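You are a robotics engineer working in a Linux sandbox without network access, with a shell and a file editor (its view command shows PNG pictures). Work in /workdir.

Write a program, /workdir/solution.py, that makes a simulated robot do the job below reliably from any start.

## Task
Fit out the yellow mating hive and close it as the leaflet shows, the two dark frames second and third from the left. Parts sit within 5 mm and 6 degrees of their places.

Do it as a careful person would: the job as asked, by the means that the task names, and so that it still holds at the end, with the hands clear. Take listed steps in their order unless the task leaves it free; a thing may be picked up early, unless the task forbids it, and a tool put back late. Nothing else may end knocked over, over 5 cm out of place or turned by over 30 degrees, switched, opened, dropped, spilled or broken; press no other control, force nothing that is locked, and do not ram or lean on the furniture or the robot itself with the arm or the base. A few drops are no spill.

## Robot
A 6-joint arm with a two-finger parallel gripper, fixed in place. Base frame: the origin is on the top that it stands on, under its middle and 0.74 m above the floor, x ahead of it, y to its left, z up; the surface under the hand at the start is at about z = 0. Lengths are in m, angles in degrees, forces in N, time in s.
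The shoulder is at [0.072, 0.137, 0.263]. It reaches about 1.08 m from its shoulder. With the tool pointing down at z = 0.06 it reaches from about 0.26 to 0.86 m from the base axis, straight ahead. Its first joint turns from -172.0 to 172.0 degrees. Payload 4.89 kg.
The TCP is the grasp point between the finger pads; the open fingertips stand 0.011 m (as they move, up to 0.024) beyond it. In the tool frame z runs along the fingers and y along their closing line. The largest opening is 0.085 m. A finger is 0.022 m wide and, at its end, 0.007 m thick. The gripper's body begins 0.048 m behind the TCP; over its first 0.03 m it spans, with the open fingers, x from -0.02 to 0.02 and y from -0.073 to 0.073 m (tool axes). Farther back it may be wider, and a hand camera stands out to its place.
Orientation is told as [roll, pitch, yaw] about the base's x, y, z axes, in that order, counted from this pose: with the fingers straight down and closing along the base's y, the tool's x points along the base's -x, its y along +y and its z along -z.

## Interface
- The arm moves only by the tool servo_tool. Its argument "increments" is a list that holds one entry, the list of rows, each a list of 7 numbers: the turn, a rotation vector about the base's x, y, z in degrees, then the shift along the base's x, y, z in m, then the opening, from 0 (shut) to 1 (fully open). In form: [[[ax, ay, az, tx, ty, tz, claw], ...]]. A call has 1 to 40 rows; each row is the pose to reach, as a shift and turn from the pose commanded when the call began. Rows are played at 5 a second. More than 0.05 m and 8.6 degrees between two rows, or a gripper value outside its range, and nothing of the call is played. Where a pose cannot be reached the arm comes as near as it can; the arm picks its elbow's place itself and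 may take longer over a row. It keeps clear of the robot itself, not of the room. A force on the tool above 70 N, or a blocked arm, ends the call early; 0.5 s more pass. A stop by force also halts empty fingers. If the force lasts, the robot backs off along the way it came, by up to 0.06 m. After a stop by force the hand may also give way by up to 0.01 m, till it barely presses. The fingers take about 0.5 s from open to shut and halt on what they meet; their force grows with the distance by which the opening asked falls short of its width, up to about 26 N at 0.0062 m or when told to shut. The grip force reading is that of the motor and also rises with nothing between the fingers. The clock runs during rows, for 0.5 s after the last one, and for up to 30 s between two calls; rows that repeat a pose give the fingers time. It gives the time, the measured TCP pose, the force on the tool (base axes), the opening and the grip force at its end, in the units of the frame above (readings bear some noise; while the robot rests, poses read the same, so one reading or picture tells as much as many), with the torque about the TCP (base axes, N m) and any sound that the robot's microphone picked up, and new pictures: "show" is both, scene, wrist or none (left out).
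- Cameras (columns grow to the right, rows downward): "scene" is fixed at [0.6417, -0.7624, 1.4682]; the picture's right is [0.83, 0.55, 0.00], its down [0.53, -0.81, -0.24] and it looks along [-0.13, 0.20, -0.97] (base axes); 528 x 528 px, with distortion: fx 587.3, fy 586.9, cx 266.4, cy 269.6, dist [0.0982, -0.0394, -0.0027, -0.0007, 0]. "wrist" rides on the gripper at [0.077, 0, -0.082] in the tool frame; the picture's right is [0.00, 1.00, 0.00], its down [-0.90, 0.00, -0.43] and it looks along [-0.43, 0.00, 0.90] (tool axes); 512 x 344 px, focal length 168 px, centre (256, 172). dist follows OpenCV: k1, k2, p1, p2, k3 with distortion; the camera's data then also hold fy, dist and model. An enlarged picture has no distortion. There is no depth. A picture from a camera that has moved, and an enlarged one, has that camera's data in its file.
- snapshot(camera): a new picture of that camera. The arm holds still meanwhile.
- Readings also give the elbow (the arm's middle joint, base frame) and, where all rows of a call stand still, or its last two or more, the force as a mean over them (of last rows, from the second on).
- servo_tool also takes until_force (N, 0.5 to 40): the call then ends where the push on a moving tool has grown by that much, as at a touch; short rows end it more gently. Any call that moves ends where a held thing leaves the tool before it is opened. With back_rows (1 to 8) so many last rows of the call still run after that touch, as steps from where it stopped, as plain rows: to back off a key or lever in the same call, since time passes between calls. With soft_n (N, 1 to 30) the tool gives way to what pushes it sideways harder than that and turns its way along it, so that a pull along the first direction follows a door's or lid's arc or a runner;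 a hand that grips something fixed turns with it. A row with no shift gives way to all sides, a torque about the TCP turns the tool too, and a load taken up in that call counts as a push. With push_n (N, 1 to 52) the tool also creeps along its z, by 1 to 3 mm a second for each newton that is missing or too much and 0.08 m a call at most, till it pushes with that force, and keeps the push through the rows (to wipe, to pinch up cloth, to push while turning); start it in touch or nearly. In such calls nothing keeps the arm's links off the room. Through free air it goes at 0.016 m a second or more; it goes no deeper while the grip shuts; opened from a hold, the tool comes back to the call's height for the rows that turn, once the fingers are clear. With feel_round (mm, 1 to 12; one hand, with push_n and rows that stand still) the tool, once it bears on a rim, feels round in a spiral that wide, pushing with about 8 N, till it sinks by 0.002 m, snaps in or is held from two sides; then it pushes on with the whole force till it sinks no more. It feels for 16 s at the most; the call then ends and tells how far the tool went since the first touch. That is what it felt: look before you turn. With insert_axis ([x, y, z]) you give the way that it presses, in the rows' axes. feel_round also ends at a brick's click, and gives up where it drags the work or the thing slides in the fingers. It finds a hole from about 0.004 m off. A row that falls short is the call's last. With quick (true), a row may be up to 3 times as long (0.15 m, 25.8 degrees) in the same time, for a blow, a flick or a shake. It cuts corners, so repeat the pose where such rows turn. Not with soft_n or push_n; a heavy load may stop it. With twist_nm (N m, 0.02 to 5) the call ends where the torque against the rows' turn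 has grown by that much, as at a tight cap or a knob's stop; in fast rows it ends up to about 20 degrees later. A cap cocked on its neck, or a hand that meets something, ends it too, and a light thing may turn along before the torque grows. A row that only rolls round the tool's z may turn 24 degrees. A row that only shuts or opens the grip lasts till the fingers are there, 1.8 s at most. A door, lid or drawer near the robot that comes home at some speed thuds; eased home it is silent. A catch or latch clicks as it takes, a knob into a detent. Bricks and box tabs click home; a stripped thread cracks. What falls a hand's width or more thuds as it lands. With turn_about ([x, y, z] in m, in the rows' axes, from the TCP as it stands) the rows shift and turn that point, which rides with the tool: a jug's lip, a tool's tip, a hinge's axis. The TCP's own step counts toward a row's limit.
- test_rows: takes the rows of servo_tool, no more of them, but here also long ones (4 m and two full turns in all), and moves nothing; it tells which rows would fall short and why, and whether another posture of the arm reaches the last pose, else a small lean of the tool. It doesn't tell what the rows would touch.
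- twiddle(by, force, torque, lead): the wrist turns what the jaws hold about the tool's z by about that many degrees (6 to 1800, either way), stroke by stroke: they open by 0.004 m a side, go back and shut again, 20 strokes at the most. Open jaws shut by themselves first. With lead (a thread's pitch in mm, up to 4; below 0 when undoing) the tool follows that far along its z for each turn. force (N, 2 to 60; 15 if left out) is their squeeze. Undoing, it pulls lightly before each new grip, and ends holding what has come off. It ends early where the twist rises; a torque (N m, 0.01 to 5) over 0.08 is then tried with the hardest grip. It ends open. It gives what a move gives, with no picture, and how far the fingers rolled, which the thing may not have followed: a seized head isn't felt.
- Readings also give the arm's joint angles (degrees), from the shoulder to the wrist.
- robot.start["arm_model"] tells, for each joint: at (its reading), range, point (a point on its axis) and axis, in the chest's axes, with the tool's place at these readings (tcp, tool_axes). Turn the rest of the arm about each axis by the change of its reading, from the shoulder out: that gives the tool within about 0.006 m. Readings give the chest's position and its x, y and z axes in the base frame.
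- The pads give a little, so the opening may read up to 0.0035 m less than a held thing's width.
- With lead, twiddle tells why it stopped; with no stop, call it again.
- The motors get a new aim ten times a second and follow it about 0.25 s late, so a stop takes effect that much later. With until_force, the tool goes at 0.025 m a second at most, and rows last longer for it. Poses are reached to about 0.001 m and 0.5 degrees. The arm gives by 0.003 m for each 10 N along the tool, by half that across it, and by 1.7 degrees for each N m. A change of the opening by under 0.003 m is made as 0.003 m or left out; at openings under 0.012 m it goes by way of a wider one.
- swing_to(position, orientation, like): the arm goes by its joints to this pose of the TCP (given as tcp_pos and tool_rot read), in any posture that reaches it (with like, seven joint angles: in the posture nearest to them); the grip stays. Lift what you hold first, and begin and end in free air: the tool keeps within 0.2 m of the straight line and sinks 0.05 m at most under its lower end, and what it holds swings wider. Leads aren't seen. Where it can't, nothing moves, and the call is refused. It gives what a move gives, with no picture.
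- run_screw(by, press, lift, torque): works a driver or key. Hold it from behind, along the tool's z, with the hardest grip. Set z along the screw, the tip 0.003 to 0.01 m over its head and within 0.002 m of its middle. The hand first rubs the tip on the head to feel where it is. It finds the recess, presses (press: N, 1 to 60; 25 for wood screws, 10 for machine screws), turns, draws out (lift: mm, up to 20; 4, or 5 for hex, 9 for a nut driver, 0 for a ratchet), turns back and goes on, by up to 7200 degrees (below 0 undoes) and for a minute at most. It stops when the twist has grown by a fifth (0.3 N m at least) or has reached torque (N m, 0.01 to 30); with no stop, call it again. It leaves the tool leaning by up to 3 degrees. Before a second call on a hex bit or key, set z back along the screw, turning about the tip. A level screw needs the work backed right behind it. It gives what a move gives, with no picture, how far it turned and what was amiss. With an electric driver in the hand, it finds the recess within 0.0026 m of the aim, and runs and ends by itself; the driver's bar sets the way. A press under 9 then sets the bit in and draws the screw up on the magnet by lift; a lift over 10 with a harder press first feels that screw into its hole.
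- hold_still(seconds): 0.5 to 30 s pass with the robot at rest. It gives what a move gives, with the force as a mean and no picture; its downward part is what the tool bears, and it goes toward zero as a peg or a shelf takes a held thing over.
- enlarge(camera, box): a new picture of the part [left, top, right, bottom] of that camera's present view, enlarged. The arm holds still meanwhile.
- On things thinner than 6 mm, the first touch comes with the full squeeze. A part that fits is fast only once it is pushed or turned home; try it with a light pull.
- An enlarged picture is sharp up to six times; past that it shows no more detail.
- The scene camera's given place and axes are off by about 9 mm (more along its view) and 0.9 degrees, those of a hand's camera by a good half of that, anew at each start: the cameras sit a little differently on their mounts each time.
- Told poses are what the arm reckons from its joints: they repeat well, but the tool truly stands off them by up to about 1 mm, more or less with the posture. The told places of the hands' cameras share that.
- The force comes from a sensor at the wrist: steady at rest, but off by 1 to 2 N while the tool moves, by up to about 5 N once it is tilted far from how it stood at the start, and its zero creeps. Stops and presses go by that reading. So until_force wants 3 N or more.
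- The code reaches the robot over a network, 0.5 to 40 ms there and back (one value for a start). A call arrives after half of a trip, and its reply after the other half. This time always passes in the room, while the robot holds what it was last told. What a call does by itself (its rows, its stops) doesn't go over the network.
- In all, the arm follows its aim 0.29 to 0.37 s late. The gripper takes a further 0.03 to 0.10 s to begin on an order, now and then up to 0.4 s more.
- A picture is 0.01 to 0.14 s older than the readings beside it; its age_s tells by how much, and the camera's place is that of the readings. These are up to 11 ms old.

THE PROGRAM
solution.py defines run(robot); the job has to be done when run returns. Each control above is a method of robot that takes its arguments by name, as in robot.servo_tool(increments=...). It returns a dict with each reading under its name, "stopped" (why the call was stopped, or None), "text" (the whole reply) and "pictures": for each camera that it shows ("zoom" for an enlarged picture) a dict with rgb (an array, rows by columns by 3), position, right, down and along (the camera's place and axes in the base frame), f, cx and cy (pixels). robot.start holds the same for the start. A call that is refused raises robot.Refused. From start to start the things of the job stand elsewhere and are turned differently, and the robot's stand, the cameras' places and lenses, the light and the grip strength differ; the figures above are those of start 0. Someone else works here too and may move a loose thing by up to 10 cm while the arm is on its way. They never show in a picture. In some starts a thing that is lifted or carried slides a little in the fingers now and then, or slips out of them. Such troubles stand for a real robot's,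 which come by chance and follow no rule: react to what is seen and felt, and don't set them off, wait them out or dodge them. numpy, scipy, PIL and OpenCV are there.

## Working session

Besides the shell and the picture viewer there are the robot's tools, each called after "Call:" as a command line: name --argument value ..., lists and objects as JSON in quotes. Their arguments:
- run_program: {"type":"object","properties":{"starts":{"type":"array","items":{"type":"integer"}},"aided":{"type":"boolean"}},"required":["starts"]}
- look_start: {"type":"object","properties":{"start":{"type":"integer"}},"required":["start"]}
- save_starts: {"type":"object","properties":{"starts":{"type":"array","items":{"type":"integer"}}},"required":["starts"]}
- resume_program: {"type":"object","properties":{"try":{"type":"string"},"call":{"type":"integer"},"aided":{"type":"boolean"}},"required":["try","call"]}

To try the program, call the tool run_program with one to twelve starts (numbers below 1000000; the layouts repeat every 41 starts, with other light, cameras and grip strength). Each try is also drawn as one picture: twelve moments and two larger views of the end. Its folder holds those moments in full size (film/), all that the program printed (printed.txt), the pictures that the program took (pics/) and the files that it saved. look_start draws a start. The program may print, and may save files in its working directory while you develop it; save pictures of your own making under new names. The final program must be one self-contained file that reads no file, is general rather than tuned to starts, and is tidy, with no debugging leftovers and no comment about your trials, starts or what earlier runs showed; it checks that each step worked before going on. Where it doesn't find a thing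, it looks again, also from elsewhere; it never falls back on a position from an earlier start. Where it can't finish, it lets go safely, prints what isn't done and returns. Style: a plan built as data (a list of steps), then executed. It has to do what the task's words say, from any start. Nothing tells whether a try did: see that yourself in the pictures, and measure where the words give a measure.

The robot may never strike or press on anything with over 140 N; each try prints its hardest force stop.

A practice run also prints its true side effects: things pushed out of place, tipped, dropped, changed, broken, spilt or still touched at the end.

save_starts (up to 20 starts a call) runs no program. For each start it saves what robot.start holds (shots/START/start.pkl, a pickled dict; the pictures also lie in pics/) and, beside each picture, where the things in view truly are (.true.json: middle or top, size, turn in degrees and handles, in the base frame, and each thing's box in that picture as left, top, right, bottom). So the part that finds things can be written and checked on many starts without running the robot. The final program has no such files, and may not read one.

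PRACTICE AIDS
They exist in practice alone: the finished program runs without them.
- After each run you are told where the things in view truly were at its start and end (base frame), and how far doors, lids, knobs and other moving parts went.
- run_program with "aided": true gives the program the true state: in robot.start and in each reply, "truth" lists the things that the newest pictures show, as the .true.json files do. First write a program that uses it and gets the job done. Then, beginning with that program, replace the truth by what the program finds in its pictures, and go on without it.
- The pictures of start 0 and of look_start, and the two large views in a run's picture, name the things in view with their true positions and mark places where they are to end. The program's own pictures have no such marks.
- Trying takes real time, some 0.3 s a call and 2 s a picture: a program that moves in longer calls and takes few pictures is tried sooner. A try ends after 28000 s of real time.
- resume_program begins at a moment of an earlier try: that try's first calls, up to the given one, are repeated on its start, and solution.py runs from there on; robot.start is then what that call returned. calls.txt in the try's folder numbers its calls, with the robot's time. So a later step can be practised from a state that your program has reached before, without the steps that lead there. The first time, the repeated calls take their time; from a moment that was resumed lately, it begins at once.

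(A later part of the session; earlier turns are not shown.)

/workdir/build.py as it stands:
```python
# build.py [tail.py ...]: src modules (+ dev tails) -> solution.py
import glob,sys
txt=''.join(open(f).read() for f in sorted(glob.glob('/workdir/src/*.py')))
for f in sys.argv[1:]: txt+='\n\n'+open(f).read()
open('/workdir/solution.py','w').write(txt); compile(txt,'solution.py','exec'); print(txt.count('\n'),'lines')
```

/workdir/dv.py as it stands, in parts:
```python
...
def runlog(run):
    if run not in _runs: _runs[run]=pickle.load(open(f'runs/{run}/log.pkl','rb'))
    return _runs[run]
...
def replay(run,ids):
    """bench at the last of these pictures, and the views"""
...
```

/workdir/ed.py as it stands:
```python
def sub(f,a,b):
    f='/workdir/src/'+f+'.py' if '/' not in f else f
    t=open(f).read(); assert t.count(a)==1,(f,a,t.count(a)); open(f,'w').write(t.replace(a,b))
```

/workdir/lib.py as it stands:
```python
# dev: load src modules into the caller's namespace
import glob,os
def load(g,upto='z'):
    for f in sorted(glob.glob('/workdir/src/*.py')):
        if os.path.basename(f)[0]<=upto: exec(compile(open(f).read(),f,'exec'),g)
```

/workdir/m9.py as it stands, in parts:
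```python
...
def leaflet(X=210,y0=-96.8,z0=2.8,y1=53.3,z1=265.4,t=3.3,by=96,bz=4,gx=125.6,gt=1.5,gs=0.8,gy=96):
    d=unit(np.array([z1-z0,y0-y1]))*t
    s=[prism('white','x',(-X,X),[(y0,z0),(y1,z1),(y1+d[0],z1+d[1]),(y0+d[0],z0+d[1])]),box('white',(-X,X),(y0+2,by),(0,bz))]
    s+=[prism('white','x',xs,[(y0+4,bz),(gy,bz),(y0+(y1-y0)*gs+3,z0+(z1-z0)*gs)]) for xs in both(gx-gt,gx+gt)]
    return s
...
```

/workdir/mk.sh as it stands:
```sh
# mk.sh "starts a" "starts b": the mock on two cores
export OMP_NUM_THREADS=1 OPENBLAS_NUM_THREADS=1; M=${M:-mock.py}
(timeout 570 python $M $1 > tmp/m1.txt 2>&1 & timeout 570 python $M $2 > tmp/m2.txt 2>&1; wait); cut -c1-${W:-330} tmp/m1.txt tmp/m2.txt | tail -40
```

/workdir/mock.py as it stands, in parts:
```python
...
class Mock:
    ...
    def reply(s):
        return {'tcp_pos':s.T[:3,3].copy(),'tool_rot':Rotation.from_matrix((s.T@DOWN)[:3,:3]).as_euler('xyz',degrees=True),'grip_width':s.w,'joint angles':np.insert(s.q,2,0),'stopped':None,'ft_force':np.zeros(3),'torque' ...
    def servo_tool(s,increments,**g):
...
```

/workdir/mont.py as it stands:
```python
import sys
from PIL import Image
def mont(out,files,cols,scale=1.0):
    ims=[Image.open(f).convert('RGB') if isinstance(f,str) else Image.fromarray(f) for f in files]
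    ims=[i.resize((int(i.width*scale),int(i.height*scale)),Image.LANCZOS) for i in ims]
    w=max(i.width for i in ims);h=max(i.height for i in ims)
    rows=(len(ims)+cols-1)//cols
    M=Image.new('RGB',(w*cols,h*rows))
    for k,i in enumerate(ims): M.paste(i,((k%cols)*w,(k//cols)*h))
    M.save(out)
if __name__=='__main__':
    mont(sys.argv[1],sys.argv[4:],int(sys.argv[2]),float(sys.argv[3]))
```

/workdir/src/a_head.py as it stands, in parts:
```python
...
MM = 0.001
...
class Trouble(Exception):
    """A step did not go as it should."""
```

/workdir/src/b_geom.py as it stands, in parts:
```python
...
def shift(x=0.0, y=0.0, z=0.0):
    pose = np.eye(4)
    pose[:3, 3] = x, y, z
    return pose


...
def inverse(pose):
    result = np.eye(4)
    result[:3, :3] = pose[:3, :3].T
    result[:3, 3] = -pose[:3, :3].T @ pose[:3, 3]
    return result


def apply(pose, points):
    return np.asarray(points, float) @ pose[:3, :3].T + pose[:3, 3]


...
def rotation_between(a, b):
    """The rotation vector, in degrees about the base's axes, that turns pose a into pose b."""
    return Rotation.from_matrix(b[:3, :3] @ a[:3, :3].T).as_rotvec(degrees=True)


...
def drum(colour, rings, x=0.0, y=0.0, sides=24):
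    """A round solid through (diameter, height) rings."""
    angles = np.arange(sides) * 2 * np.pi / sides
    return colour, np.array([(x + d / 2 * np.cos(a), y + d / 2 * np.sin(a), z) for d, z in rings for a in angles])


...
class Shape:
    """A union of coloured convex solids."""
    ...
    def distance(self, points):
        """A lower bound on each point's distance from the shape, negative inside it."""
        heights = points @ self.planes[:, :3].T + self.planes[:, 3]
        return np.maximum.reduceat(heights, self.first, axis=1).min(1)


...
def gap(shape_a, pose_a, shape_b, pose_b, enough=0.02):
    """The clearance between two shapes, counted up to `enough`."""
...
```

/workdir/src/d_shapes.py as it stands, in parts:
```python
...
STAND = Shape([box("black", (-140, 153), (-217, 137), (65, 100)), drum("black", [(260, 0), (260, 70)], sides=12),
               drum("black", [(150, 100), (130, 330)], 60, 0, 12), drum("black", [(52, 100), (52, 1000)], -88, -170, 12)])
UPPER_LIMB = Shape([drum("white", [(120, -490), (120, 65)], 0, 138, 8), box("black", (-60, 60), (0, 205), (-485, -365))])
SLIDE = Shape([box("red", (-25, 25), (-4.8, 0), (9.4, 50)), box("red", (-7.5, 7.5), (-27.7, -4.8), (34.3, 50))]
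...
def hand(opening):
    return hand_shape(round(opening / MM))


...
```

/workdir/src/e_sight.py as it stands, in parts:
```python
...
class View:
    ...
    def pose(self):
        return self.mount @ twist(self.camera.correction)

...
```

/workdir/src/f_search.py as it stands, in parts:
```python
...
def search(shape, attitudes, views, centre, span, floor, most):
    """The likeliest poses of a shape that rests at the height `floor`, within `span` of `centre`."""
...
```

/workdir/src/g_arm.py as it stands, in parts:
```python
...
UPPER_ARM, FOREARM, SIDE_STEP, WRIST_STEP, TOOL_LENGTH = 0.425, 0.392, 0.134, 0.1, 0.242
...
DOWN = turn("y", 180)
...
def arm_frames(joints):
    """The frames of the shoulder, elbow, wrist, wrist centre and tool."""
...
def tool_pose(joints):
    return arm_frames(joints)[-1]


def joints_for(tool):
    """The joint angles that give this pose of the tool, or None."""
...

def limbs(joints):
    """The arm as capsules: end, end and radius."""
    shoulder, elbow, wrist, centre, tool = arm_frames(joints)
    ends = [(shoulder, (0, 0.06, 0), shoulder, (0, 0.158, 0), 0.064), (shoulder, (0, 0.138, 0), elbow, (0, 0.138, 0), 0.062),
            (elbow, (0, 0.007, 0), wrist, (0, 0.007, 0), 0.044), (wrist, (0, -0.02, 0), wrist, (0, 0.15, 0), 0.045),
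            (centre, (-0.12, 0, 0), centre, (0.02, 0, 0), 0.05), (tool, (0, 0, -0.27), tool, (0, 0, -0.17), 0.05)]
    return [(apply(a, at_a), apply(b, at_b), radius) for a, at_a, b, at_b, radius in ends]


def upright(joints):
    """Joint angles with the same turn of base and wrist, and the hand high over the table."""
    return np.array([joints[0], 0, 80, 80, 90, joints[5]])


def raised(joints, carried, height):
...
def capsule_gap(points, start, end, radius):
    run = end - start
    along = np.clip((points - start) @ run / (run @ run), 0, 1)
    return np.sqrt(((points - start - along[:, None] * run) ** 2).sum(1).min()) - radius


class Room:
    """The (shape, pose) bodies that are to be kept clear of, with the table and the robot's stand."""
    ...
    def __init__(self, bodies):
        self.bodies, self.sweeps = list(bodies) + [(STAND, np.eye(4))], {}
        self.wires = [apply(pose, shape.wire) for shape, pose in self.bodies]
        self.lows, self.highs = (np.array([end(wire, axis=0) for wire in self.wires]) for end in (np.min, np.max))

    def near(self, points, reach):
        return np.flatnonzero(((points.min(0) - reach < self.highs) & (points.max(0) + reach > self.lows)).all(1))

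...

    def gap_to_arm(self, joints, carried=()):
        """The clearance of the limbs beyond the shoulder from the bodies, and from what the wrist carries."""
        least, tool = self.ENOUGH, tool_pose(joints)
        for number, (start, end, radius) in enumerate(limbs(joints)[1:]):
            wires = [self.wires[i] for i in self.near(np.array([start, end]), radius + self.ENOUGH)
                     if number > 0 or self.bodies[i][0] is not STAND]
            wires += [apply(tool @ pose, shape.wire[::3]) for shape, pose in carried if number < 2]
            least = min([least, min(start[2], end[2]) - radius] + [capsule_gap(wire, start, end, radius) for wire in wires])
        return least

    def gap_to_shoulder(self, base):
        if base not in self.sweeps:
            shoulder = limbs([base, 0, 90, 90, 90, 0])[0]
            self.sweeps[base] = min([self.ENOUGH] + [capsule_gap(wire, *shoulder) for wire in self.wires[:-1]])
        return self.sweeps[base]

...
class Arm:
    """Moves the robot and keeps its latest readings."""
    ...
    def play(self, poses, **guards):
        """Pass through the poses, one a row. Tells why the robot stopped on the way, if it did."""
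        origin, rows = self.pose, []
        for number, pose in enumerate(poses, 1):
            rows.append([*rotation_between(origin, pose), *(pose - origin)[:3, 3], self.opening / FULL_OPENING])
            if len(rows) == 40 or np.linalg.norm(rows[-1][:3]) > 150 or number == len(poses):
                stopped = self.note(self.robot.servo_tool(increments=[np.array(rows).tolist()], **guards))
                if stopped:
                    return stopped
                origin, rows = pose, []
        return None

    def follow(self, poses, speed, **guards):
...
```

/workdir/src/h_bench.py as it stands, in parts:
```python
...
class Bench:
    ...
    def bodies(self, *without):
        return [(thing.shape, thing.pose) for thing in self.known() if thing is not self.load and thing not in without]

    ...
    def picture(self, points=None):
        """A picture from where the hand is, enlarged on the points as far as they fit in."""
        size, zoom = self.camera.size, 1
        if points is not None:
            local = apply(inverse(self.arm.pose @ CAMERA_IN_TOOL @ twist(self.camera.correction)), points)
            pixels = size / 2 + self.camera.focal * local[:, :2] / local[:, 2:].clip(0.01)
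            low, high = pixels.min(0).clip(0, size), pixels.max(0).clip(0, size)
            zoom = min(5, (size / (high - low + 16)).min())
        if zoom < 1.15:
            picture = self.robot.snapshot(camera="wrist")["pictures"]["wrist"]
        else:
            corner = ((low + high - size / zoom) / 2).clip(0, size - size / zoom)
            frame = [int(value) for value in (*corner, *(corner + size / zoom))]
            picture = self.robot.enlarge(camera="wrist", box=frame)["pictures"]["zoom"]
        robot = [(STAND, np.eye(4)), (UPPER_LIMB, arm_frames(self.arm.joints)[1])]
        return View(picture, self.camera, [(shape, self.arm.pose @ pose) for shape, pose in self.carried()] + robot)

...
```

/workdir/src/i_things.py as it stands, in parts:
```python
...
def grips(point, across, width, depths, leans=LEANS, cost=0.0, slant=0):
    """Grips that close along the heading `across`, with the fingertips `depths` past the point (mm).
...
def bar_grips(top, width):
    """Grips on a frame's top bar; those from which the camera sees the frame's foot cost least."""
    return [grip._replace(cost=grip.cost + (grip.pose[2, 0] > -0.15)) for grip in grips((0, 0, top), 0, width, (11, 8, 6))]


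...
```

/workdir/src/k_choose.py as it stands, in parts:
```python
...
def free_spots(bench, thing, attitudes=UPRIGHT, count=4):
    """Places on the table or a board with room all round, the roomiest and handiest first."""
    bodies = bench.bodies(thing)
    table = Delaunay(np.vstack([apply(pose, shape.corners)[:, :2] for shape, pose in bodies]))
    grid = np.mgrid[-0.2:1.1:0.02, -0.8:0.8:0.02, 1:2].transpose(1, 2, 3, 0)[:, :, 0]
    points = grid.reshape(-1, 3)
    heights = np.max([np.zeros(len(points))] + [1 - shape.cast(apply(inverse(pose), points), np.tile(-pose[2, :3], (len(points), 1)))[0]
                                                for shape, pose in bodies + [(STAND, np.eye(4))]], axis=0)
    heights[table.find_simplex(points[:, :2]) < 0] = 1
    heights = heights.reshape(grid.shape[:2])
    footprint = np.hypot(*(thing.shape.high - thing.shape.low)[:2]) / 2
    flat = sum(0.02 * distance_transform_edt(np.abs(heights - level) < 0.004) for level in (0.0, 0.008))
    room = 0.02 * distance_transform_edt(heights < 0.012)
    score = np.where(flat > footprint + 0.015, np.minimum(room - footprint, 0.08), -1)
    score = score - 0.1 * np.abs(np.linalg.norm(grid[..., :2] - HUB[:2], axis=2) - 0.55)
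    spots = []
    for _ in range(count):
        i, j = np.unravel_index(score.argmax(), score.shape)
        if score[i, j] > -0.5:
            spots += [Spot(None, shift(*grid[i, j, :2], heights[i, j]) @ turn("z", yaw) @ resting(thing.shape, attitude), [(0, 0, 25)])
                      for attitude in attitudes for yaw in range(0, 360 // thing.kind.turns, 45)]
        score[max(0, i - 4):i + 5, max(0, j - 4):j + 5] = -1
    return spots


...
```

```bash
cd /workdir && cat > t24.py <<'E'
from dv import *
b,V=replay('018_start18',[11]); L=b.leaflet.pose
post=np.array([(-.088,-.17,z) for z in np.arange(.1,1,.01)])
def rep(T,tag):
    q=joints_for(T)
    if q is None: print(tag,None); return
    ls=limbs(q); H=apply(T,hand(.04).wire); col=np.array([(0.06,0,z) for z in np.arange(.1,.3,.01)])
    def seg(l): return np.linspace(l[0],l[1],20)
    print(tag,np.round(q),np.round(T[:3,3]*1e3),'post',[round(1e3*(capsule_gap(post,*l)-.024)) for l in ls],'hand',[round(1e3*capsule_gap(H,*l)) for l in ls[:4]],'upper-wrist',[round(1e3*(capsule_gap(seg(l),*ls[1])-l[2])) for l in ls[3:]],'fore-tool',round(1e3*(capsule_gap(seg(ls[5]),*ls[2])-ls[5][2])))
for g in b.leaflet.kind.grips:
    T=L@g.pose
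    if joints_for(T) is None: continue
    for d in (0.08,0.065,0.0): rep(T@shift(z=-d),'%.3f'%d)
rep(runlog('018_start18')[0][9]['state']['tool'],'pic9')
for l in runlog('018_start1')[0][8:12]: rep(l['state']['tool'],'s1')
E
python t24.py; grep -n -E 'servo' runs/018_start18/log.txt | sed -n '12,13p' | cut -c1-420;  sed -n '30,36p' runs/018_start18/calls.txt; ls runs/018_start18 runs/018_start18/film
```

```text
0.080 [ 63. -19. 127. 104. 120.   8.] [196. 290. 328.] post [131, 31, 25, 384, 367, 477] hand [192, 194, 53, 45] upper-wrist [206, 183, 271] fore-tool 55
0.065 [ 61. -19. 129. 107. 120.   6.] [202. 286. 315.] post [133, 36, 24, 382, 365, 475] hand [183, 187, 51, 43] upper-wrist [197, 174, 264] fore-tool 55
0.000 [ 55. -16. 138. 121. 120.  -0.] [229. 267. 259.] post [139, 67, 37, 370, 359, 470] hand [156, 163, 43, 37] upper-wrist [157, 133, 233] fore-tool 55
0.080 [ 63. -34. 143. 128. 121.  -3.] [183. 268. 324.] post [130, -4, -19, 282, 267, 373] hand [132, 141, 38, 34] upper-wrist [129, 105, 207] fore-tool 54
0.065 [ 61. -33. 145. 132. 120.  -5.] [192. 268. 312.] post [132, 3, -26, 284, 271, 376] hand [130, 137, 37, 33] upper-wrist [120, 95, 201] fore-tool 54
0.000 [ 54. -24. 151. 151. 117. -14.] [230. 269. 259.] post [141, 44, -17, 294, 290, 389] hand [120, 127, 35, 34] upper-wrist [82, 57, 177] fore-tool 57
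0.080 None
0.065 None
0.000 [ 54. -24. 151. 151. 117. 166.] [230. 269. 259.] post [141, 44, -17, 294, 290, 389] hand [186, 191, 72, 54] upper-wrist [82, 57, 177] fore-tool 57
0.080 [ 60.  -4. 112.  84. 117.  15.] [212. 310. 324.] post [134, 130, 128, 496, 480, 558] hand [250, 231, 68, 54] upper-wrist [256, 233, 309] fore-tool 57
0.065 [ 59.  -4. 115.  86. 117.  14.] [215. 302. 312.] post [135, 129, 125, 488, 474, 552] hand [238, 223, 66, 54] upper-wrist [249, 226, 303] fore-tool 57
0.000 [ 54.  -5. 125.  97. 119.  10.] [228. 266. 259.] post [140, 132, 117, 457, 445, 526] hand [191, 190, 58, 48] upper-wrist [215, 192, 271] fore-tool 56
pic9 [ 82. -12.  93.  83.  98. -36.] [ 20. 417. 504.] post [102, 16, 85, 419, 394, 513] hand [373, 299, 73, 64] upper-wrist [284, 260, 366] fore-tool 67
s1 [31. 12. 75. 60. 92. 18.] [386. 343. 436.] post [162, 212, 246, 629, 634, 703] hand [396, 265, 105, 65] upper-wrist [285, 263, 344] fore-tool 68
s1 [ 76. -14.  96.  86. 101. -43.] [ 69. 411. 498.] post [113, 18, 69, 417, 394, 512] hand [364, 303, 71, 63] upper-wrist [283, 258, 364] fore-tool 66
s1 [ 63. -16. 112.  93. 115.  24.] [195. 338. 409.] post [131, 46, 45, 423, 405, 517] hand [277, 255, 76, 55] upper-wrist [258, 234, 328] fore-tool 59
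s1 [ 21.  15.  73.  65.  83. 128.] [469. 332. 424.] post [171, 229, 262, 638, 651, 731] hand [427, 330, 118, 64] upper-wrist [285, 262, 354] fore-tool 67
43:  22    67   148    servo 12 [182 -132 -189]  z 481.5 F [-0.7 0.1 -0.1] w 40.8 g 0  out of reach, approached as far as the arm can: row 3 (row 3: the arm would meet the robot's body; short by 0.031 m and 7.0 degrees)
44:  23    68   149    servo 40 [98 -78 -120] {'until_force': 4.0} z 479.5 F [-0.9 0.6 0.3] w 40.8 g 0  out of reach, approached as far as the arm can: row 2 (row 2: the arm would meet the robot's body; short by 0.006 m and 1.0 degrees)
30 82.9 s servo_tool
31 83.0 s enlarge
32 88.3 s servo_tool
33 89.5 s servo_tool
34 91.2 s servo_tool
35 92.9 s servo_tool
36 93.8 s servo_tool
runs/018_start18:
calls.txt
film
film.png
log.pkl
log.txt
pics
printed.txt
solution.py

runs/018_start18/film:
00_0s.png
01_27s.png
02_77s.png
03_100s.png
04_128s.png
05_164s.png
06_214s.png
07_281s.png
08_351s.png
09_437s.png
10_542s.png
11_658s.png
```

```bash
cd /workdir && cat > exp/selfcol.py <<'E'
import pickle
def run(robot):
    arm=Arm(robot); rng=np.random.default_rng(0); out=[]; U=rng.uniform
    for n in range(480):
        f=n%4
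        lift,bend=U(-30,40),U(90,152); pitch=U(-40,40); w=[lift+bend-pitch,U(55,125),U(-165,165)]
        if f==0: a=np.array([-90,lift,bend,*w]); b=a.copy(); b[0]=-135
        elif f==1: a=np.array([U(20,110),0,bend-20,*w]); a[3]=bend-20-pitch; b=a+[0,-45,20,-25,0,0]
        elif f==2: a=np.array([U(-90,60),lift*.5+5,115,0,*w[1:]]); a[3]=a[1]+115-pitch; b=a+[0,-10,50,40,0,0]
        else: a=np.array([U(-60,30),U(0,30),U(70,120),0,U(20,160),w[2]]); a[3]=a[1]+a[2]; b=a+[0,0,0,rng.choice([-150,110]),0,0]
        Q=np.vstack([np.linspace(arm.joints,a,9)[1:],np.linspace(a,b,33)[1:]])
        rows=[[*rotation_between(arm.pose,tool_pose(q)),*(tool_pose(q)-arm.pose)[:3,3],1.0] for q in Q]
        try: t=robot.test_rows(increments=[np.array(rows).tolist()])['text']
        except robot.Refused as e: t='REFUSED '+str(e)
        out.append((f,Q,t))
        if n<4: print(f,t[:500])
    pickle.dump(out,open('self.pkl','wb'))
E
python build.py exp/selfcol.py
```

```text
1713 lines
```

Call:
run_program --starts '[0]' --aided true

```text
start 0: the program ran to its end; ended at 22 s after 480 calls; force stops 0; side effects: none; picture: runs/019_start0/film.png
truly, at the start (base frame, m): mating hive body middle [0.46, -0.33, 0.059], turned 0.0 degrees; pale wax frame middle [0.035, -0.322, 0.06], turned -5.0 degrees; dark comb frame middle [0.215, -0.337, 0.06], turned -5.0 degrees; dark comb frame middle [0.08, -0.326, 0.06], turned -5.0 degrees; pale wax frame middle [0.17, -0.334, 0.06], turned -5.0 degrees; pale wax frame middle [0.26, -0.341, 0.06], turned -5.0 degrees; bee candy block middle [0.842, -0.551, 0.053], turned 50.0 degrees; bee candy block middle [0.85, -0.267, 0.053], turned 89.0 degrees; entrance slide middle [0.859, -0.48, 0.014], turned 33.0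 degrees; hive feeder middle [0.665, -0.348, 0.056], turned -157.0 degrees; queen excluder middle [0.125, -0.33, 0.057], turned -5.0 degrees; crown board middle [0.643, -0.524, 0.019], turned -161.0 degrees; queen cage middle [0.745, -0.295, 0.037], turned 34.0 degrees; feed hole cork middle [0.915, -0.357, 0.019], turned 179.0 degrees; hive roof middle [0.132, -0.506, 0.039], turned -5.0 degrees; mating hive leaflet middle [0.421, 0.024, 0.133], turned -12.0 degrees
truly, at the end (base frame, m): mating hive body middle [0.46, -0.33, 0.059], turned 0.0 degrees; pale wax frame middle [0.035, -0.322, 0.06], turned -5.0 degrees; dark comb frame middle [0.215, -0.337, 0.06], turned -5.0 degrees; dark comb frame middle [0.08, -0.326, 0.06], turned -5.0 degrees; pale wax frame middle [0.17, -0.334, 0.06], turned -5.0 degrees; pale wax frame middle [0.26, -0.341, 0.06], turned -5.0 degrees; bee candy block middle [0.842, -0.551, 0.053], turned 50.0 degrees; bee candy block middle [0.85, -0.267, 0.053], turned 89.0 degrees; entrance slide middle [0.859, -0.48, 0.014], turned 33.0 degrees; hive feeder middle [0.665, -0.348, 0.056], turned -157.0 degrees; queen excluder middle [0.125, -0.33, 0.057], turned -5.0 degrees; crown board middle [0.643, -0.524, 0.019], turned -161.0 degrees; queen cage middle [0.745, -0.295, 0.037], turned 34.0 degrees; feed hole cork middle [0.915, -0.357, 0.019], turned 179.0 degrees; hive roof middle [0.132, -0.506, 0.039], turned -5.0 degrees; mating hive leaflet middle [0.421, 0.024, 0.133], turned -12.0 degrees
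0 would fall short: row 8, 9, 10, 11, 12, 13, 14, 15, 16, 17, 18, 19, 20, 21, 22, 23, 24, 25, 26, 27, 28, 29, 30, 31, 32, 33, 34, 35, 36, 37, 38, 39, 40 (row 8: joint 6 at its end (1 is at the shoulder); short by 0.026 m and 74.0 degrees; no clear posture reaches the last pose from here)
1 would fall short: row 15, 16, 17, 18, 19, 20, 21, 22, 23, 24, 25, 26, 27, 28, 29, 30, 31, 32, 33, 34, 35, 36, 37, 38, 39, 40 (row 15: the arm would meet the robot's body; short by 0.01 m and 0.0 degrees; no clear posture reaches the last pose from here; it does with the tool turned by [1.0, 14.0, -5.0] degrees about the base axes)
2 would fall short: row 37, 38, 39, 40 (row 37: the arm would meet the robot's body; short by 0.008 m and 0.0 degrees; another posture of the arm reaches the last pose)
3 every row is in reach
```

```bash
cd /workdir && cat > t25.py <<'E'
from dv import *
from collections import Counter
D=pickle.load(open('runs/019_start0/self.pkl','rb'))
C=Counter(); B=[]
for f,Q,t in D:
    m=re.search(r'\(row (\d+): ([^;]*);',t)
    k=(f,m.group(2)[:40] if m else t[:30]); C[k]+=1
    if m and 'body' in m.group(2) and int(m.group(1))>9: B.append((f,Q[int(m.group(1))-2],Q[int(m.group(1))-1]))
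    if m and 'joint' in m.group(2) and C[k]<4: print(k,np.round(Q[int(m.group(1))-2]),np.round(Q[int(m.group(1))-1]))
for k in sorted(C): print(k,C[k])
post=np.array([(-.088,-.17,z) for z in np.arange(.1,1.2,.005)]); col=np.array([(0.06,0,z) for z in np.arange(.1,.27,.005)])
def seg(l): return np.linspace(l[0],l[1],30)
def gaps(q):
    ls=limbs(q); el=arm_frames(q)[1]; T=tool_pose(q); H=apply(T,hand(.085).wire); E=(apply(el,(0,.007,0)),apply(el,(0,.138,0)),0)
    g={'p-elbow':capsule_gap(post,*E)-102*MM}
    for n,l in zip(('upper','fore','w1','w2','w3'),ls[1:]): g['p-'+n]=capsule_gap(post,*l)-.026
    g['p-hand']=np.linalg.norm(H[:,:2]-post[0,:2],axis=1).min()-.026
    for n,l in zip(('w1','w2','w3'),ls[3:]): g['c-'+n]=capsule_gap(col,*l)-.07; g['u-'+n]=capsule_gap(seg(l),*ls[1])-l[2]; g['s-'+n]=capsule_gap(seg(l),*ls[0])-l[2]
    g['f-w3']=capsule_gap(seg(ls[5]),*ls[2])-ls[5][2]
    for n,l in zip(('s','u','f'),ls): g[n+'-hand']=capsule_gap(H,*l)
    g['stand-hand']=STAND.distance(H).min()
    return g
R={}
for f,a,b in B:
    g=gaps(b); k=min(g,key=g.get); R.setdefault(k,[]).append(round(g[k]*1e3))
for k,v in R.items(): print(k,len(v),np.percentile(v,[0,10,50,90,100]))
pickle.dump(B,open('tmp/B.pkl','wb'))
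E
python t25.py
```

```text
(0, 'joint 6 at its end (1 is at the shoulder') [-79.  14. 105. 151.  60.  90.] [-90.  15. 107. 158.  56. 103.]
(0, 'joint 6 at its end (1 is at the shoulder') [-79. -22. 109. 112.  87.  85.] [-90. -26. 111. 113.  87.  98.]
(1, 'joint 6 at its end (1 is at the shoulder') [  53.    2.   78.   86.   74. -103.] [  63.    1.   76.   84.   72. -119.]
(2, 'joint 6 at its end (1 is at the shoulder') [-52.  20. 110. 108. 115. 112.] [-60.  22. 112. 109. 119. 131.]
(0, 'joint 6 at its end (1 is at the shoulder') [-58. -13. 106.  97.  90.  96.] [-69. -17. 109.  96.  89. 117.]
(3, 'joint 3 at its end (1 is at the shoulder') [-52.  17.  80. 169. 133.  96.] [-52.  17.  80. 173. 133.  96.]
(1, 'joint 6 at its end (1 is at the shoulder') [ 58.   3. 102.  98. 108. -92.] [  70.    2.  104.   97.  112. -109.]
(1, 'joint 6 at its end (1 is at the shoulder') [  32.    1.   92.   92.   86. -133.] [  37.    0.   92.   90.   85. -152.]
(3, 'joint 6 at its end (1 is at the shoulder') [-16.  14.  83.   3.  42. 113.] [-16.  14.  83.  -1.  42. 113.]
(2, 'joint 6 at its end (1 is at the shoulder') [-45.  16. 112. 113.  79. 112.] [-50.  16. 115. 115.  77. 129.]
(3, 'joint 4 at its end (1 is at the shoulder') [ -7.   3. 103. -20.  21.  62.] [ -7.   3. 103. -24.  21.  62.]
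(3, 'joint 6 at its end (1 is at the shoulder') [-51.   6.  84.  90. 118. 126.] [-58.   6.  82.  88. 122. 145.]
(3, 'joint 6 at its end (1 is at the shoulder') [-24.   3. 102. 105. 117. 137.] [-27.   3. 103. 105. 120. 157.]
(3, 'joint 3 at its end (1 is at the shoulder') [-36.  28.  76. 179. 128. 114.] [-36.  28.  76. 183. 128. 114.]
(3, 'joint 4 at its end (1 is at the shoulder') [-27.   6. 105.  -7.  20.  52.] [-27.   6. 105. -11.  20.  52.]
(3, 'joint 3 at its end (1 is at the shoulder') [  6.  23.  96. 225.  23. -89.] [  6.  23.  96. 228.  23. -89.]
(3, 'joint 4 at its end (1 is at the shoulder') [ 15.   5.  77. -63.  53.  -4.] [ 15.   5.  77. -68.  53.  -4.]
(2, 'joint 6 at its end (1 is at the shoulder') [  40.   -0.  110.  101.   90. -121.] [  47.   -2.  112.  101.   90. -140.]
(0, 'joint 6 at its end (1 is at the shoulder') 48
(0, "the arm would meet the robot's body") 72
(1, 'every row is in reach') 10
(1, 'joint 6 at its end (1 is at the shoulder') 13
(1, "the arm would meet the robot's body") 97
(2, 'joint 6 at its end (1 is at the shoulder') 6
(2, "the arm would meet the robot's body") 114
(3, 'every row is in reach') 80
(3, 'joint 3 at its end (1 is at the shoulder') 3
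(3, 'joint 4 at its end (1 is at the shoulder') 6
(3, 'joint 6 at its end (1 is at the shoulder') 11
(3, "the arm would meet the robot's body") 20
p-elbow 110 [-26.  -20.2  -9.    0.   12. ]
u-w2 95 [-10.   0.   1.   4.  13.]
p-w1 29 [-10.   -8.2  -3.   14.6  25. ]
p-fore 23 [-2. -2.  3. 24. 24.]
f-w3 4 [28.  33.4 50.5 56.4 57. ]
stand-hand 18 [-13.  -12.   -3.   10.7  19. ]
s-hand 1 [6. 6. 6. 6. 6.]
f-hand 13 [-42.  -41.  -13.    4.2  11. ]
```

```bash
cd /workdir && cat >> t25.py <<'E'
print()
def where(l):
    S=np.linspace(l[0],l[1],41); d=np.linalg.norm(S[:,:2]-post[0,:2],axis=1); i=d.argmin(); return round(i/40,2),round(S[i,2]*1e3)
for key,lim in (('p-elbow',2),('u-w2',5),('p-w1',4),('p-fore',-9),('f-w3',0),('stand-hand',8),('f-hand',0),('s-hand',0)):
    n=0
    for f,a,b in B:
        g=gaps(b); k=min(g,key=g.get)
        if k==key and g[k]*1e3>lim and n<(12 if key=='p-fore' else 5):
            n+=1; ls=limbs(b); sec=sorted(g,key=g.get)[1]
            print(k,round(gaps(a)[k]*1e3),round(g[k]*1e3),np.round(b).astype(int),sec,round(g[sec]*1e3),where(ls[2]) if k=='p-fore' else where(ls[3]) if k=='p-w1' else np.round(tool_pose(b)[:3,3]*1e3))
E
python t25.py | sed -n '/^$/,$p'
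```

```text
p-elbow 8 2 [-107   34  148  158   64 -124] p-w1 3 [ 226. -284.  -14.]
p-elbow 14 12 [-110   19  141  180  115 -106] p-w1 19 [ -60. -429.  126.]
p-elbow 11 2 [106  -4  75  44  66   6] p-upper 16 [-253.  249.  574.]
p-elbow -2 2 [  27  -38   92   49   83 -126] p-fore 20 [102. 208. 581.]
p-elbow 13 4 [105  -4 105  75  72  57] p-upper 18 [-231.  273.  361.]
u-w2 15 5 [-34  -7 160 119  72 -76] s-w2 22 [241. 132.  88.]
u-w2 16 6 [ 33  13 160 206 103  -3] s-w2 11 [310. 260. 143.]
u-w2 17 7 [ 44  10 160 209 106 152] s-w2 12 [274. 300. 174.]
u-w2 23 13 [-32 -10 159 126 120 100] stand-hand 14 [185. -65. 115.]
p-w1 16 10 [-107   -3  140  155  104   15] p-fore 29 (np.float64(0.0), 398)
p-w1 18 12 [-107  -19   95   93  100  -76] p-fore 29 (np.float64(0.0), 755)
p-w1 21 21 [-125  -27  151  158   57  -94] p-fore 27 (np.float64(0.0), 423)
p-w1 31 25 [-107  -15  118  100   64  -14] p-fore 29 (np.float64(0.0), 589)
p-w1 11 5 [-107   -6  142  139   63 -154] p-fore 29 (np.float64(0.0), 403)
p-fore 3 -2 [-115    9  108  124  112   42] f-w3 60 (np.float64(0.42), 607)
p-fore 14 9 [-112   -1  124  154   83 -165] p-w1 51 (np.float64(0.68), 545)
p-fore 3 -2 [-115    3  117  126   96 -125] f-w3 67 (np.float64(0.57), 575)
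p-fore 29 24 [-108   -2  104   82  100   75] f-w3 66 (np.float64(0.6), 639)
p-fore 3 -2 [-115    0  115  138  121 -134] f-w3 54 (np.float64(0.6), 591)
p-fore 3 -2 [-115   10  123  120  108 -129] p-elbow 54 (np.float64(0.5), 546)
p-fore 3 -2 [-115   -2  108  124   80   25] f-w3 66 (np.float64(0.62), 620)
p-fore 19 14 [-111   11  136  123   96 -122] p-w1 31 (np.float64(0.6), 485)
p-fore 3 -2 [-115   -1  113  143   85   41] f-w3 67 (np.float64(0.6), 596)
p-fore 3 -2 [-115    7  119  148  108 -126] f-w3 63 (np.float64(0.52), 565)
p-fore 3 -2 [-115    3   98  112   82  -85] f-w3 67 (np.float64(0.5), 649)
p-fore 29 24 [-108  -11   93  100   60 -151] p-w1 47 (np.float64(0.75), 722)
f-w3 55 55 [-38   4 104 183 120 119] f-hand 70 [ 568. -377.  612.]
f-w3 59 57 [-31  24  81 -35  71  99] u-hand 64 [452.  14. 662.]
f-w3 28 28 [-18  25  96 190 154 118] f-hand 31 [ 653. -280.  501.]
f-w3 49 46 [-34  16 115 231 118 113] f-hand 70 [ 570. -324.  550.]
stand-hand 15 8 [  27  -41  145   83  119 -123] p-elbow 14 [159.  68. 257.]
stand-hand 26 17 [-16  -6 152 109 106 -79] s-hand 41 [186.  34. 113.]
stand-hand 26 19 [ -78  -14  152  100  122 -164] f-w3 53 [  86. -104.  160.]
f-hand 16 11 [ -55   25   90   21  141 -117] f-w3 36 [ 230. -341.  394.]
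f-hand 11 6 [ 27   9 100  19 145  93] f-w3 34 [356.  81. 458.]
s-hand 12 6 [-27  -4 154 110 110  -5] stand-hand 7 [171.   3. 109.]
```

```bash
cd /workdir && python - <<'E'
from ed import sub
sub('d_shapes','''               drum("black", [(150, 100), (130, 330)], 60, 0, 12), drum("black", [(52, 100), (52, 1000)], -88, -170, 12)])
''','''               drum("black", [(180, 100), (150, 330)], 60, 0, 12)])
POST = Shape([drum("black", [(52, 100), (52, 1100)], -88, -170, 12)])
FIXTURES = [(POST, np.eye(4)), (STAND, np.eye(4))]
''')
t=open('src/g_arm.py').read()
a=t.index('def limbs'); b=t.index('def upright')
t=t[:a]+'''def limbs(joints):
    """The arm as capsules (end, end, radius): shoulder, upper arm, elbow, forearm and the wrist's three links."""
    shoulder, elbow, wrist, centre, tool = arm_frames(joints)
    ends = [(shoulder, (0, 0.06, 0), shoulder, (0, 0.158, 0), 0.064),
            (shoulder, (0, 0.138, 0), elbow, (0, 0.138, 0), 0.062),
            (elbow, (0, 0.138, 0), elbow, (0, 0.007, 0), 0.082),
            (elbow, (0, 0.007, 0), wrist, (0, 0.007, 0), 0.054),
            (wrist, (0, -0.04, 0), wrist, (0, 0.15, 0), 0.048),
            (centre, (-0.12, 0, 0), centre, (0.02, 0, 0), 0.05),
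            (tool, (0, 0, -0.27), tool, (0, 0, -0.17), 0.05)]
    return [(apply(a, at_a), apply(b, at_b), radius) for a, at_a, b, at_b, radius in ends]


'''+t[b:]
a=t.index('    def gap_to_arm'); b=t.index('    def gap_to_shoulder')
t=t[:a]+'''    def gap_to_arm(self, joints, carried=()):
        """The clearance of the limbs beyond the shoulder from the bodies, each other and what the wrist carries."""
        tool, capsules = tool_pose(joints), limbs(joints)
        least = min(self.ENOUGH, capsule_gap(np.linspace(*capsules[5][:2], 8), *capsules[1]) - 0.057)
        for number, (start, end, radius) in enumerate(capsules[1:]):
            wires = [self.wires[i] for i in self.near(np.array([start, end]), radius + self.ENOUGH)
                     if number > 0 or self.bodies[i][0] is not STAND]
            wires += [apply(tool @ pose, shape.wire[::3]) for shape, pose in carried if number in (0, 2)]
            gaps = [capsule_gap(wire, start, end, radius) for wire in wires]
            least = min(least, min(start[2], end[2]) - radius, *gaps)
        return least

'''+t[b:]
open('src/g_arm.py','w').write(t)
sub('g_arm','list(bodies) + [(STAND, np.eye(4))], {}','list(bodies) + FIXTURES, {}')
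sub('h_bench','robot = [(STAND, np.eye(4)), (UPPER_LIMB, arm_frames(self.arm.joints)[1])]','robot = FIXTURES + [(UPPER_LIMB, arm_frames(self.arm.joints)[1])]')
sub('k_choose','bodies + [(STAND, np.eye(4))]','bodies + FIXTURES')
sub('g_arm','''                if stopped:
                    return stopped
                origin''','''                if stopped:
                    return stopped
                if "out of reach" in self.reply["text"] and np.linalg.norm((self.pose - pose)[:3, 3]) > 0.003:
                    raise Trouble("a pose was out of the arm's reach")
                origin''')
sub('./mock.py',"'stopped':None,","'stopped':None,'text':'',")
sub('i_things','''    return [grip._replace(cost=grip.cost + (grip.pose[2, 0] > -0.15)) for grip in grips((0, 0, top), 0, width, (11, 8, 6))]''',
'''    return [grip._replace(cost=grip.cost + (grip.pose[2, 0] > -0.15)) for y in (0, -25, 25)
            for grip in grips((0, y, top), 0, width, (11, 8, 6), cost=abs(y) / 20)]''')
E
cat > t26.py <<'E'
from dv import *
B=pickle.load(open('tmp/B.pkl','rb')); room=Room([]); H=[(hand(.085),np.eye(4))]
def g(q): return min(room.gap_to_arm(q,H),gap(hand(.085),tool_pose(q),STAND,np.eye(4),.03),gap(hand(.085),tool_pose(q),POST,np.eye(4),.03))
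G=np.array([g(b) for f,a,b in B])*1e3; print(np.percentile(G,[0,10,25,50,75,90,100]))
for (f,a,b),x in zip(B,G):
    if x>2: print(round(x),np.round(b).astype(int),'turn %.0f'%np.linalg.norm(rotation_between(DOWN,tool_pose(b))))
E
python t26.py
```

```text
[-50.924 -26.074 -15.475  -8.558  -6.027  -1.556  30.   ]
30 [-38   4 104 183 120 119] turn 180
6 [-27  -4 154 110 110  -5] turn 46
30 [-31  24  81 -35  71  99] turn 180
15 [-108   -2  104   82  100   75] turn 179
4 [-111   11  136  123   96 -122] turn 27
21 [-18  25  96 190 154 118] turn 178
15 [-108  -11   93  100   60 -151] turn 59
30 [-34  16 115 231 118 113] turn 180
4 [-110   19  141  180  115 -106] turn 33
17 [-125  -27  151  158   57  -94] turn 50
3 [-16  -6 152 109 106 -79] turn 78
9 [-107  -15  118  100   64  -14] turn 97
7 [ -78  -14  152  100  122 -164] turn 106
4 [-111   17  112  155   58  -57] turn 61
10 [-110    0  129  157   83   -1] turn 110
15 [-108   -1  132   99  121  -39] turn 73
15 [-108  -10  120   73   86  -42] turn 76
6 [-120  -25  150  152  116    8] turn 137
6 [-107  -17  109  100  112  -67] turn 47
15 [-108  -13  101   77   82   11] turn 121
15 [-108  -13   91  112  112  -86] turn 49
```

```bash
cd /workdir && cat > t27.py <<'E'
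from dv import *
B=pickle.load(open('tmp/B.pkl','rb')); R=[]
for f,a,b in B:
    if f: continue
    if np.linalg.norm(rotation_between(DOWN,tool_pose(b)))>172: continue
    sh,el,wr,ce,to=arm_frames(b); p=apply(inverse(sh),(-.088,-.17,0)); w=apply(inverse(sh),wr[:3,3]); e=apply(inverse(sh),el[:3,3])
    R.append((round((p[0]-w[0])*1e3),round(p[1]*1e3),round((p[0]-e[0])*1e3),round(wr[2,3]*1e3),round(b[1]+b[2])))
print('post-wrist radial, lateral, post-elbow radial, wrist z, forearm angle'); print(*sorted(R))
E
python t27.py
```

```text
post-wrist radial, lateral, post-elbow radial, wrist z, forearm angle
(-328, -72, 14, 447, 119) (-321, -77, 33, 481, 115) (-299, -56, -50, 290, 141) (-296, -66, -22, 335, 136) (-273, -82, 50, 435, 125) (-244, -77, 10, 338, 140) (-242, -72, 108, 498, 117) (-219, -77, 85, 420, 129) (-201, -66, -19, 271, 152) (-200, -61, 149, 504, 117) (-196, -82, 39, 338, 143) (-195, -66, 104, 419, 130) (-192, -61, 193, 610, 101) (-187, -82, 44, 337, 144) (-165, -56, -46, 223, 162) (-152, -61, 166, 457, 126) (-148, -61, 192, 492, 120) (-144, -61, 140, 411, 134) (-144, -61, 233, 579, 106) (-140, -61, 221, 535, 113) (-139, -61, 218, 526, 114) (-134, -66, 93, 351, 144) (-134, -61, 257, 653, 95) (-124, -82, 3, 264, 161) (-122, -82, 29, 286, 157) (-116, -66, 231, 505, 118) (-110, -72, 219, 476, 123) (-107, -56, -47, 208, 171) (-97, -87, 291, 736, 82) (-93, -82, 209, 439, 129) (-91, -87, 301, 687, 89) (-88, -87, 279, 544, 111) (-84, -87, 300, 757, 78) (-84, -77, 133, 354, 146) (-79, -87, 215, 429, 131) (-69, -61, -56, 197, 178) (-65, -82, 70, 296, 160) (-64, -92, 319, 589, 102) (-61, -92, 331, 654, 92) (-41, -92, 341, 755, 77) (-40, -92, 313, 502, 116) (-39, -92, 282, 456, 125) (-37, -92, 227, 398, 138) (-36, -92, 184, 363, 146) (-25, -135, 33, 274, 172) (-24, -92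, 247, 403, 136) (-16, -92, -31, 224, 182) (-14, -87, 377, 683, 86) (-12, -87, 179, 345, 151) (-7, -87, 299, 433, 129) (-7, -82, 344, 492, 116) (-5, -87, 225, 370, 144) (-3, -87, 200, 353, 149) (-2, -82, 373, 768, 73) (9, -82, 266, 388, 139) (9, -82, 401, 635, 91) (13, -82, 355, 470, 119) (14, -82, 362, 480, 117) (23, -77, 398, 532, 107) (24, -77, 416, 650, 88) (26, -77, 417, 654, 87) (33, -77, 411, 534, 106) (49, -66, 329, 398, 134) (56, -66, 417, 486, 113) (80, -45, 403, 425, 125) (92, -23, 418, 423, 124)
```

```bash
cd /workdir && python - <<'E'
from ed import sub
sub('g_arm','''            (wrist, (0, -0.04, 0), wrist, (0, 0.15, 0), 0.048),
''','''            (elbow, (0, 0.007, FOREARM - 0.1), elbow, (0, 0.007, FOREARM - 0.035), 0.076),
            (wrist, (0, -0.035, 0), wrist, (0, 0.15, 0), 0.048),
''')
sub('g_arm','capsules[5][:2]','capsules[-2][:2]')
sub('g_arm','wrist, (0, 0.007, 0), 0.054)','wrist, (0, 0.007, 0), 0.05)')
sub('g_arm',"shoulder, upper arm, elbow, forearm and the wrist's three links.","shoulder, upper arm, elbow, forearm (two) and wrist (three).")
E
python t26.py | grep -v 'turn 1[78]'; W=420 bash mk.sh "0 18 1" "8 20 21"
```

```text
[-74.822 -59.987 -23.826  -7.809  -5.508  -2.085  30.   ]
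6 [-27  -4 154 110 110  -5] turn 46
3 [-112   -1  124  154   83 -165] turn 62
6 [-111   11  136  123   96 -122] turn 27
19 [-108  -11   93  100   60 -151] turn 59
6 [ -55   25   90   21  141 -117] turn 137
19 [-125  -27  151  158   57  -94] turn 50
3 [-16  -6 152 109 106 -79] turn 78
12 [-107  -15  118  100   64  -14] turn 97
7 [ -78  -14  152  100  122 -164] turn 106
14 [-110    0  129  157   83   -1] turn 110
19 [-108   -1  132   99  121  -39] turn 73
19 [-108  -10  120   73   86  -42] turn 76
7 [-120  -25  150  152  116    8] turn 137
9 [-107  -17  109  100  112  -67] turn 47
19 [-108  -13  101   77   82   11] turn 121
3 [-32 -10 159 126 120 100] turn 129
19 [-108  -13   91  112  112  -86] turn 49
0: L(0,0,-12) ent* 5.6(5,59,o12,d12) can 3.8(0,0,o12,d12) can 4.3(11,11,o12,d15) exc 1.6(11,11,o7,d4) dar 2.4(11,11,o7,d4) pal 2.5(11,11,o12,d9) pal 1.9(11,11,o12,d4) pal 5.0(21,21,o12,d2) cor 1.5(11,11,o7,d4) que 0.8(0,0,o12,d2) [high 209]OK robot 692s calls 218 pics 113 cpu 22s
18: L(90,80,-8) ent* 5.6(23,29,o7) can 3.7(0,0,o12,d12) can 3.8(0,0,o12,d12) exc 1.6(11,11,o7,d4) dar 2.0(11,11,o7,d4) pal 2.5(11,11,o12,d9) pal 1.9(11,11,o12,d4) pal 1.9(11,11,o12,d9) [high 210]cor 0.8(0,0,o12,d2) que 0.8(0,0,o12,d2) [high 209]L(-78,-92,8) OK robot 708s calls 221 pics 117 cpu 27s
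1: L(40,10,-20) can# 0.0(0,0,o12)33s ent* 2.6(28,30,o7) can 3.8(0,0,o12,d12) can 4.2(11,11,o12,d15) exc 1.6(11,11,o7,d4) dar 2.0(11,11,o7,d4) pal 2.5(11,11,o12,d9) pal 1.9(11,11,o12,d4) pal 1.9(11,11,o12,d9) [high 233]cor 0.7(0,0,o12,d2) que 0.8(0,0,o7,d2) [high 209]L(-34,-23,20) Stopped: no free way was found for the arm. Not done: put the leaflet |FAIL robot 726s calls 229 pics 122 cpu 61s
8: L(0,0,-24) ent* 1.9(1,29,o12) can 3.7(0,0,o12,d12) can 3.7(0,0,o12,d12) exc 1.6(11,11,o7,d4) dar 2.0(11,11,o7,d4) pal 2.5(11,11,o12,d9) pal 1.9(11,11,o12,d4) pal 2.0(11,11,o12,d9) cor 2.3(21,21,o7,d6) [high 209]L(0,0,24) OK robot 729s calls 234 pics 117 cpu 24s
20: L(50,-0,-24) can 3.7(0,0,o12,d12) can 3.7(0,0,o12,d12) exc 1.6(11,11,o7,d4) dar 2.0(11,11,o7,d4) pal 2.6(11,11,o12,d9) pal 1.9(11,11,o12,d4) pal 1.9(11,11,o12,d9) [high 221]cor 0.8(0,0,o12,d2) que 0.8(0,0,o12,d2) [high 209]L(-46,-20,24) OK robot 677s calls 212 pics 111 cpu 28s
21: L(40,0,-24) can 3.8(0,0,o12,d12) can 3.8(0,0,o12,d12) exc 1.6(11,11,o7,d4) dar 2.0(11,11,o7,d4) pal 2.5(11,11,o12,d9) pal 1.9(11,11,o12,d4) pal 1.9(11,11,o12,d9) [high 212]cor 0.7(0,0,o12,d2) que 0.7(0,0,o12,d2) [high 209]L(-37,-16,24) OK robot 671s calls 214 pics 111 cpu 26s
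```

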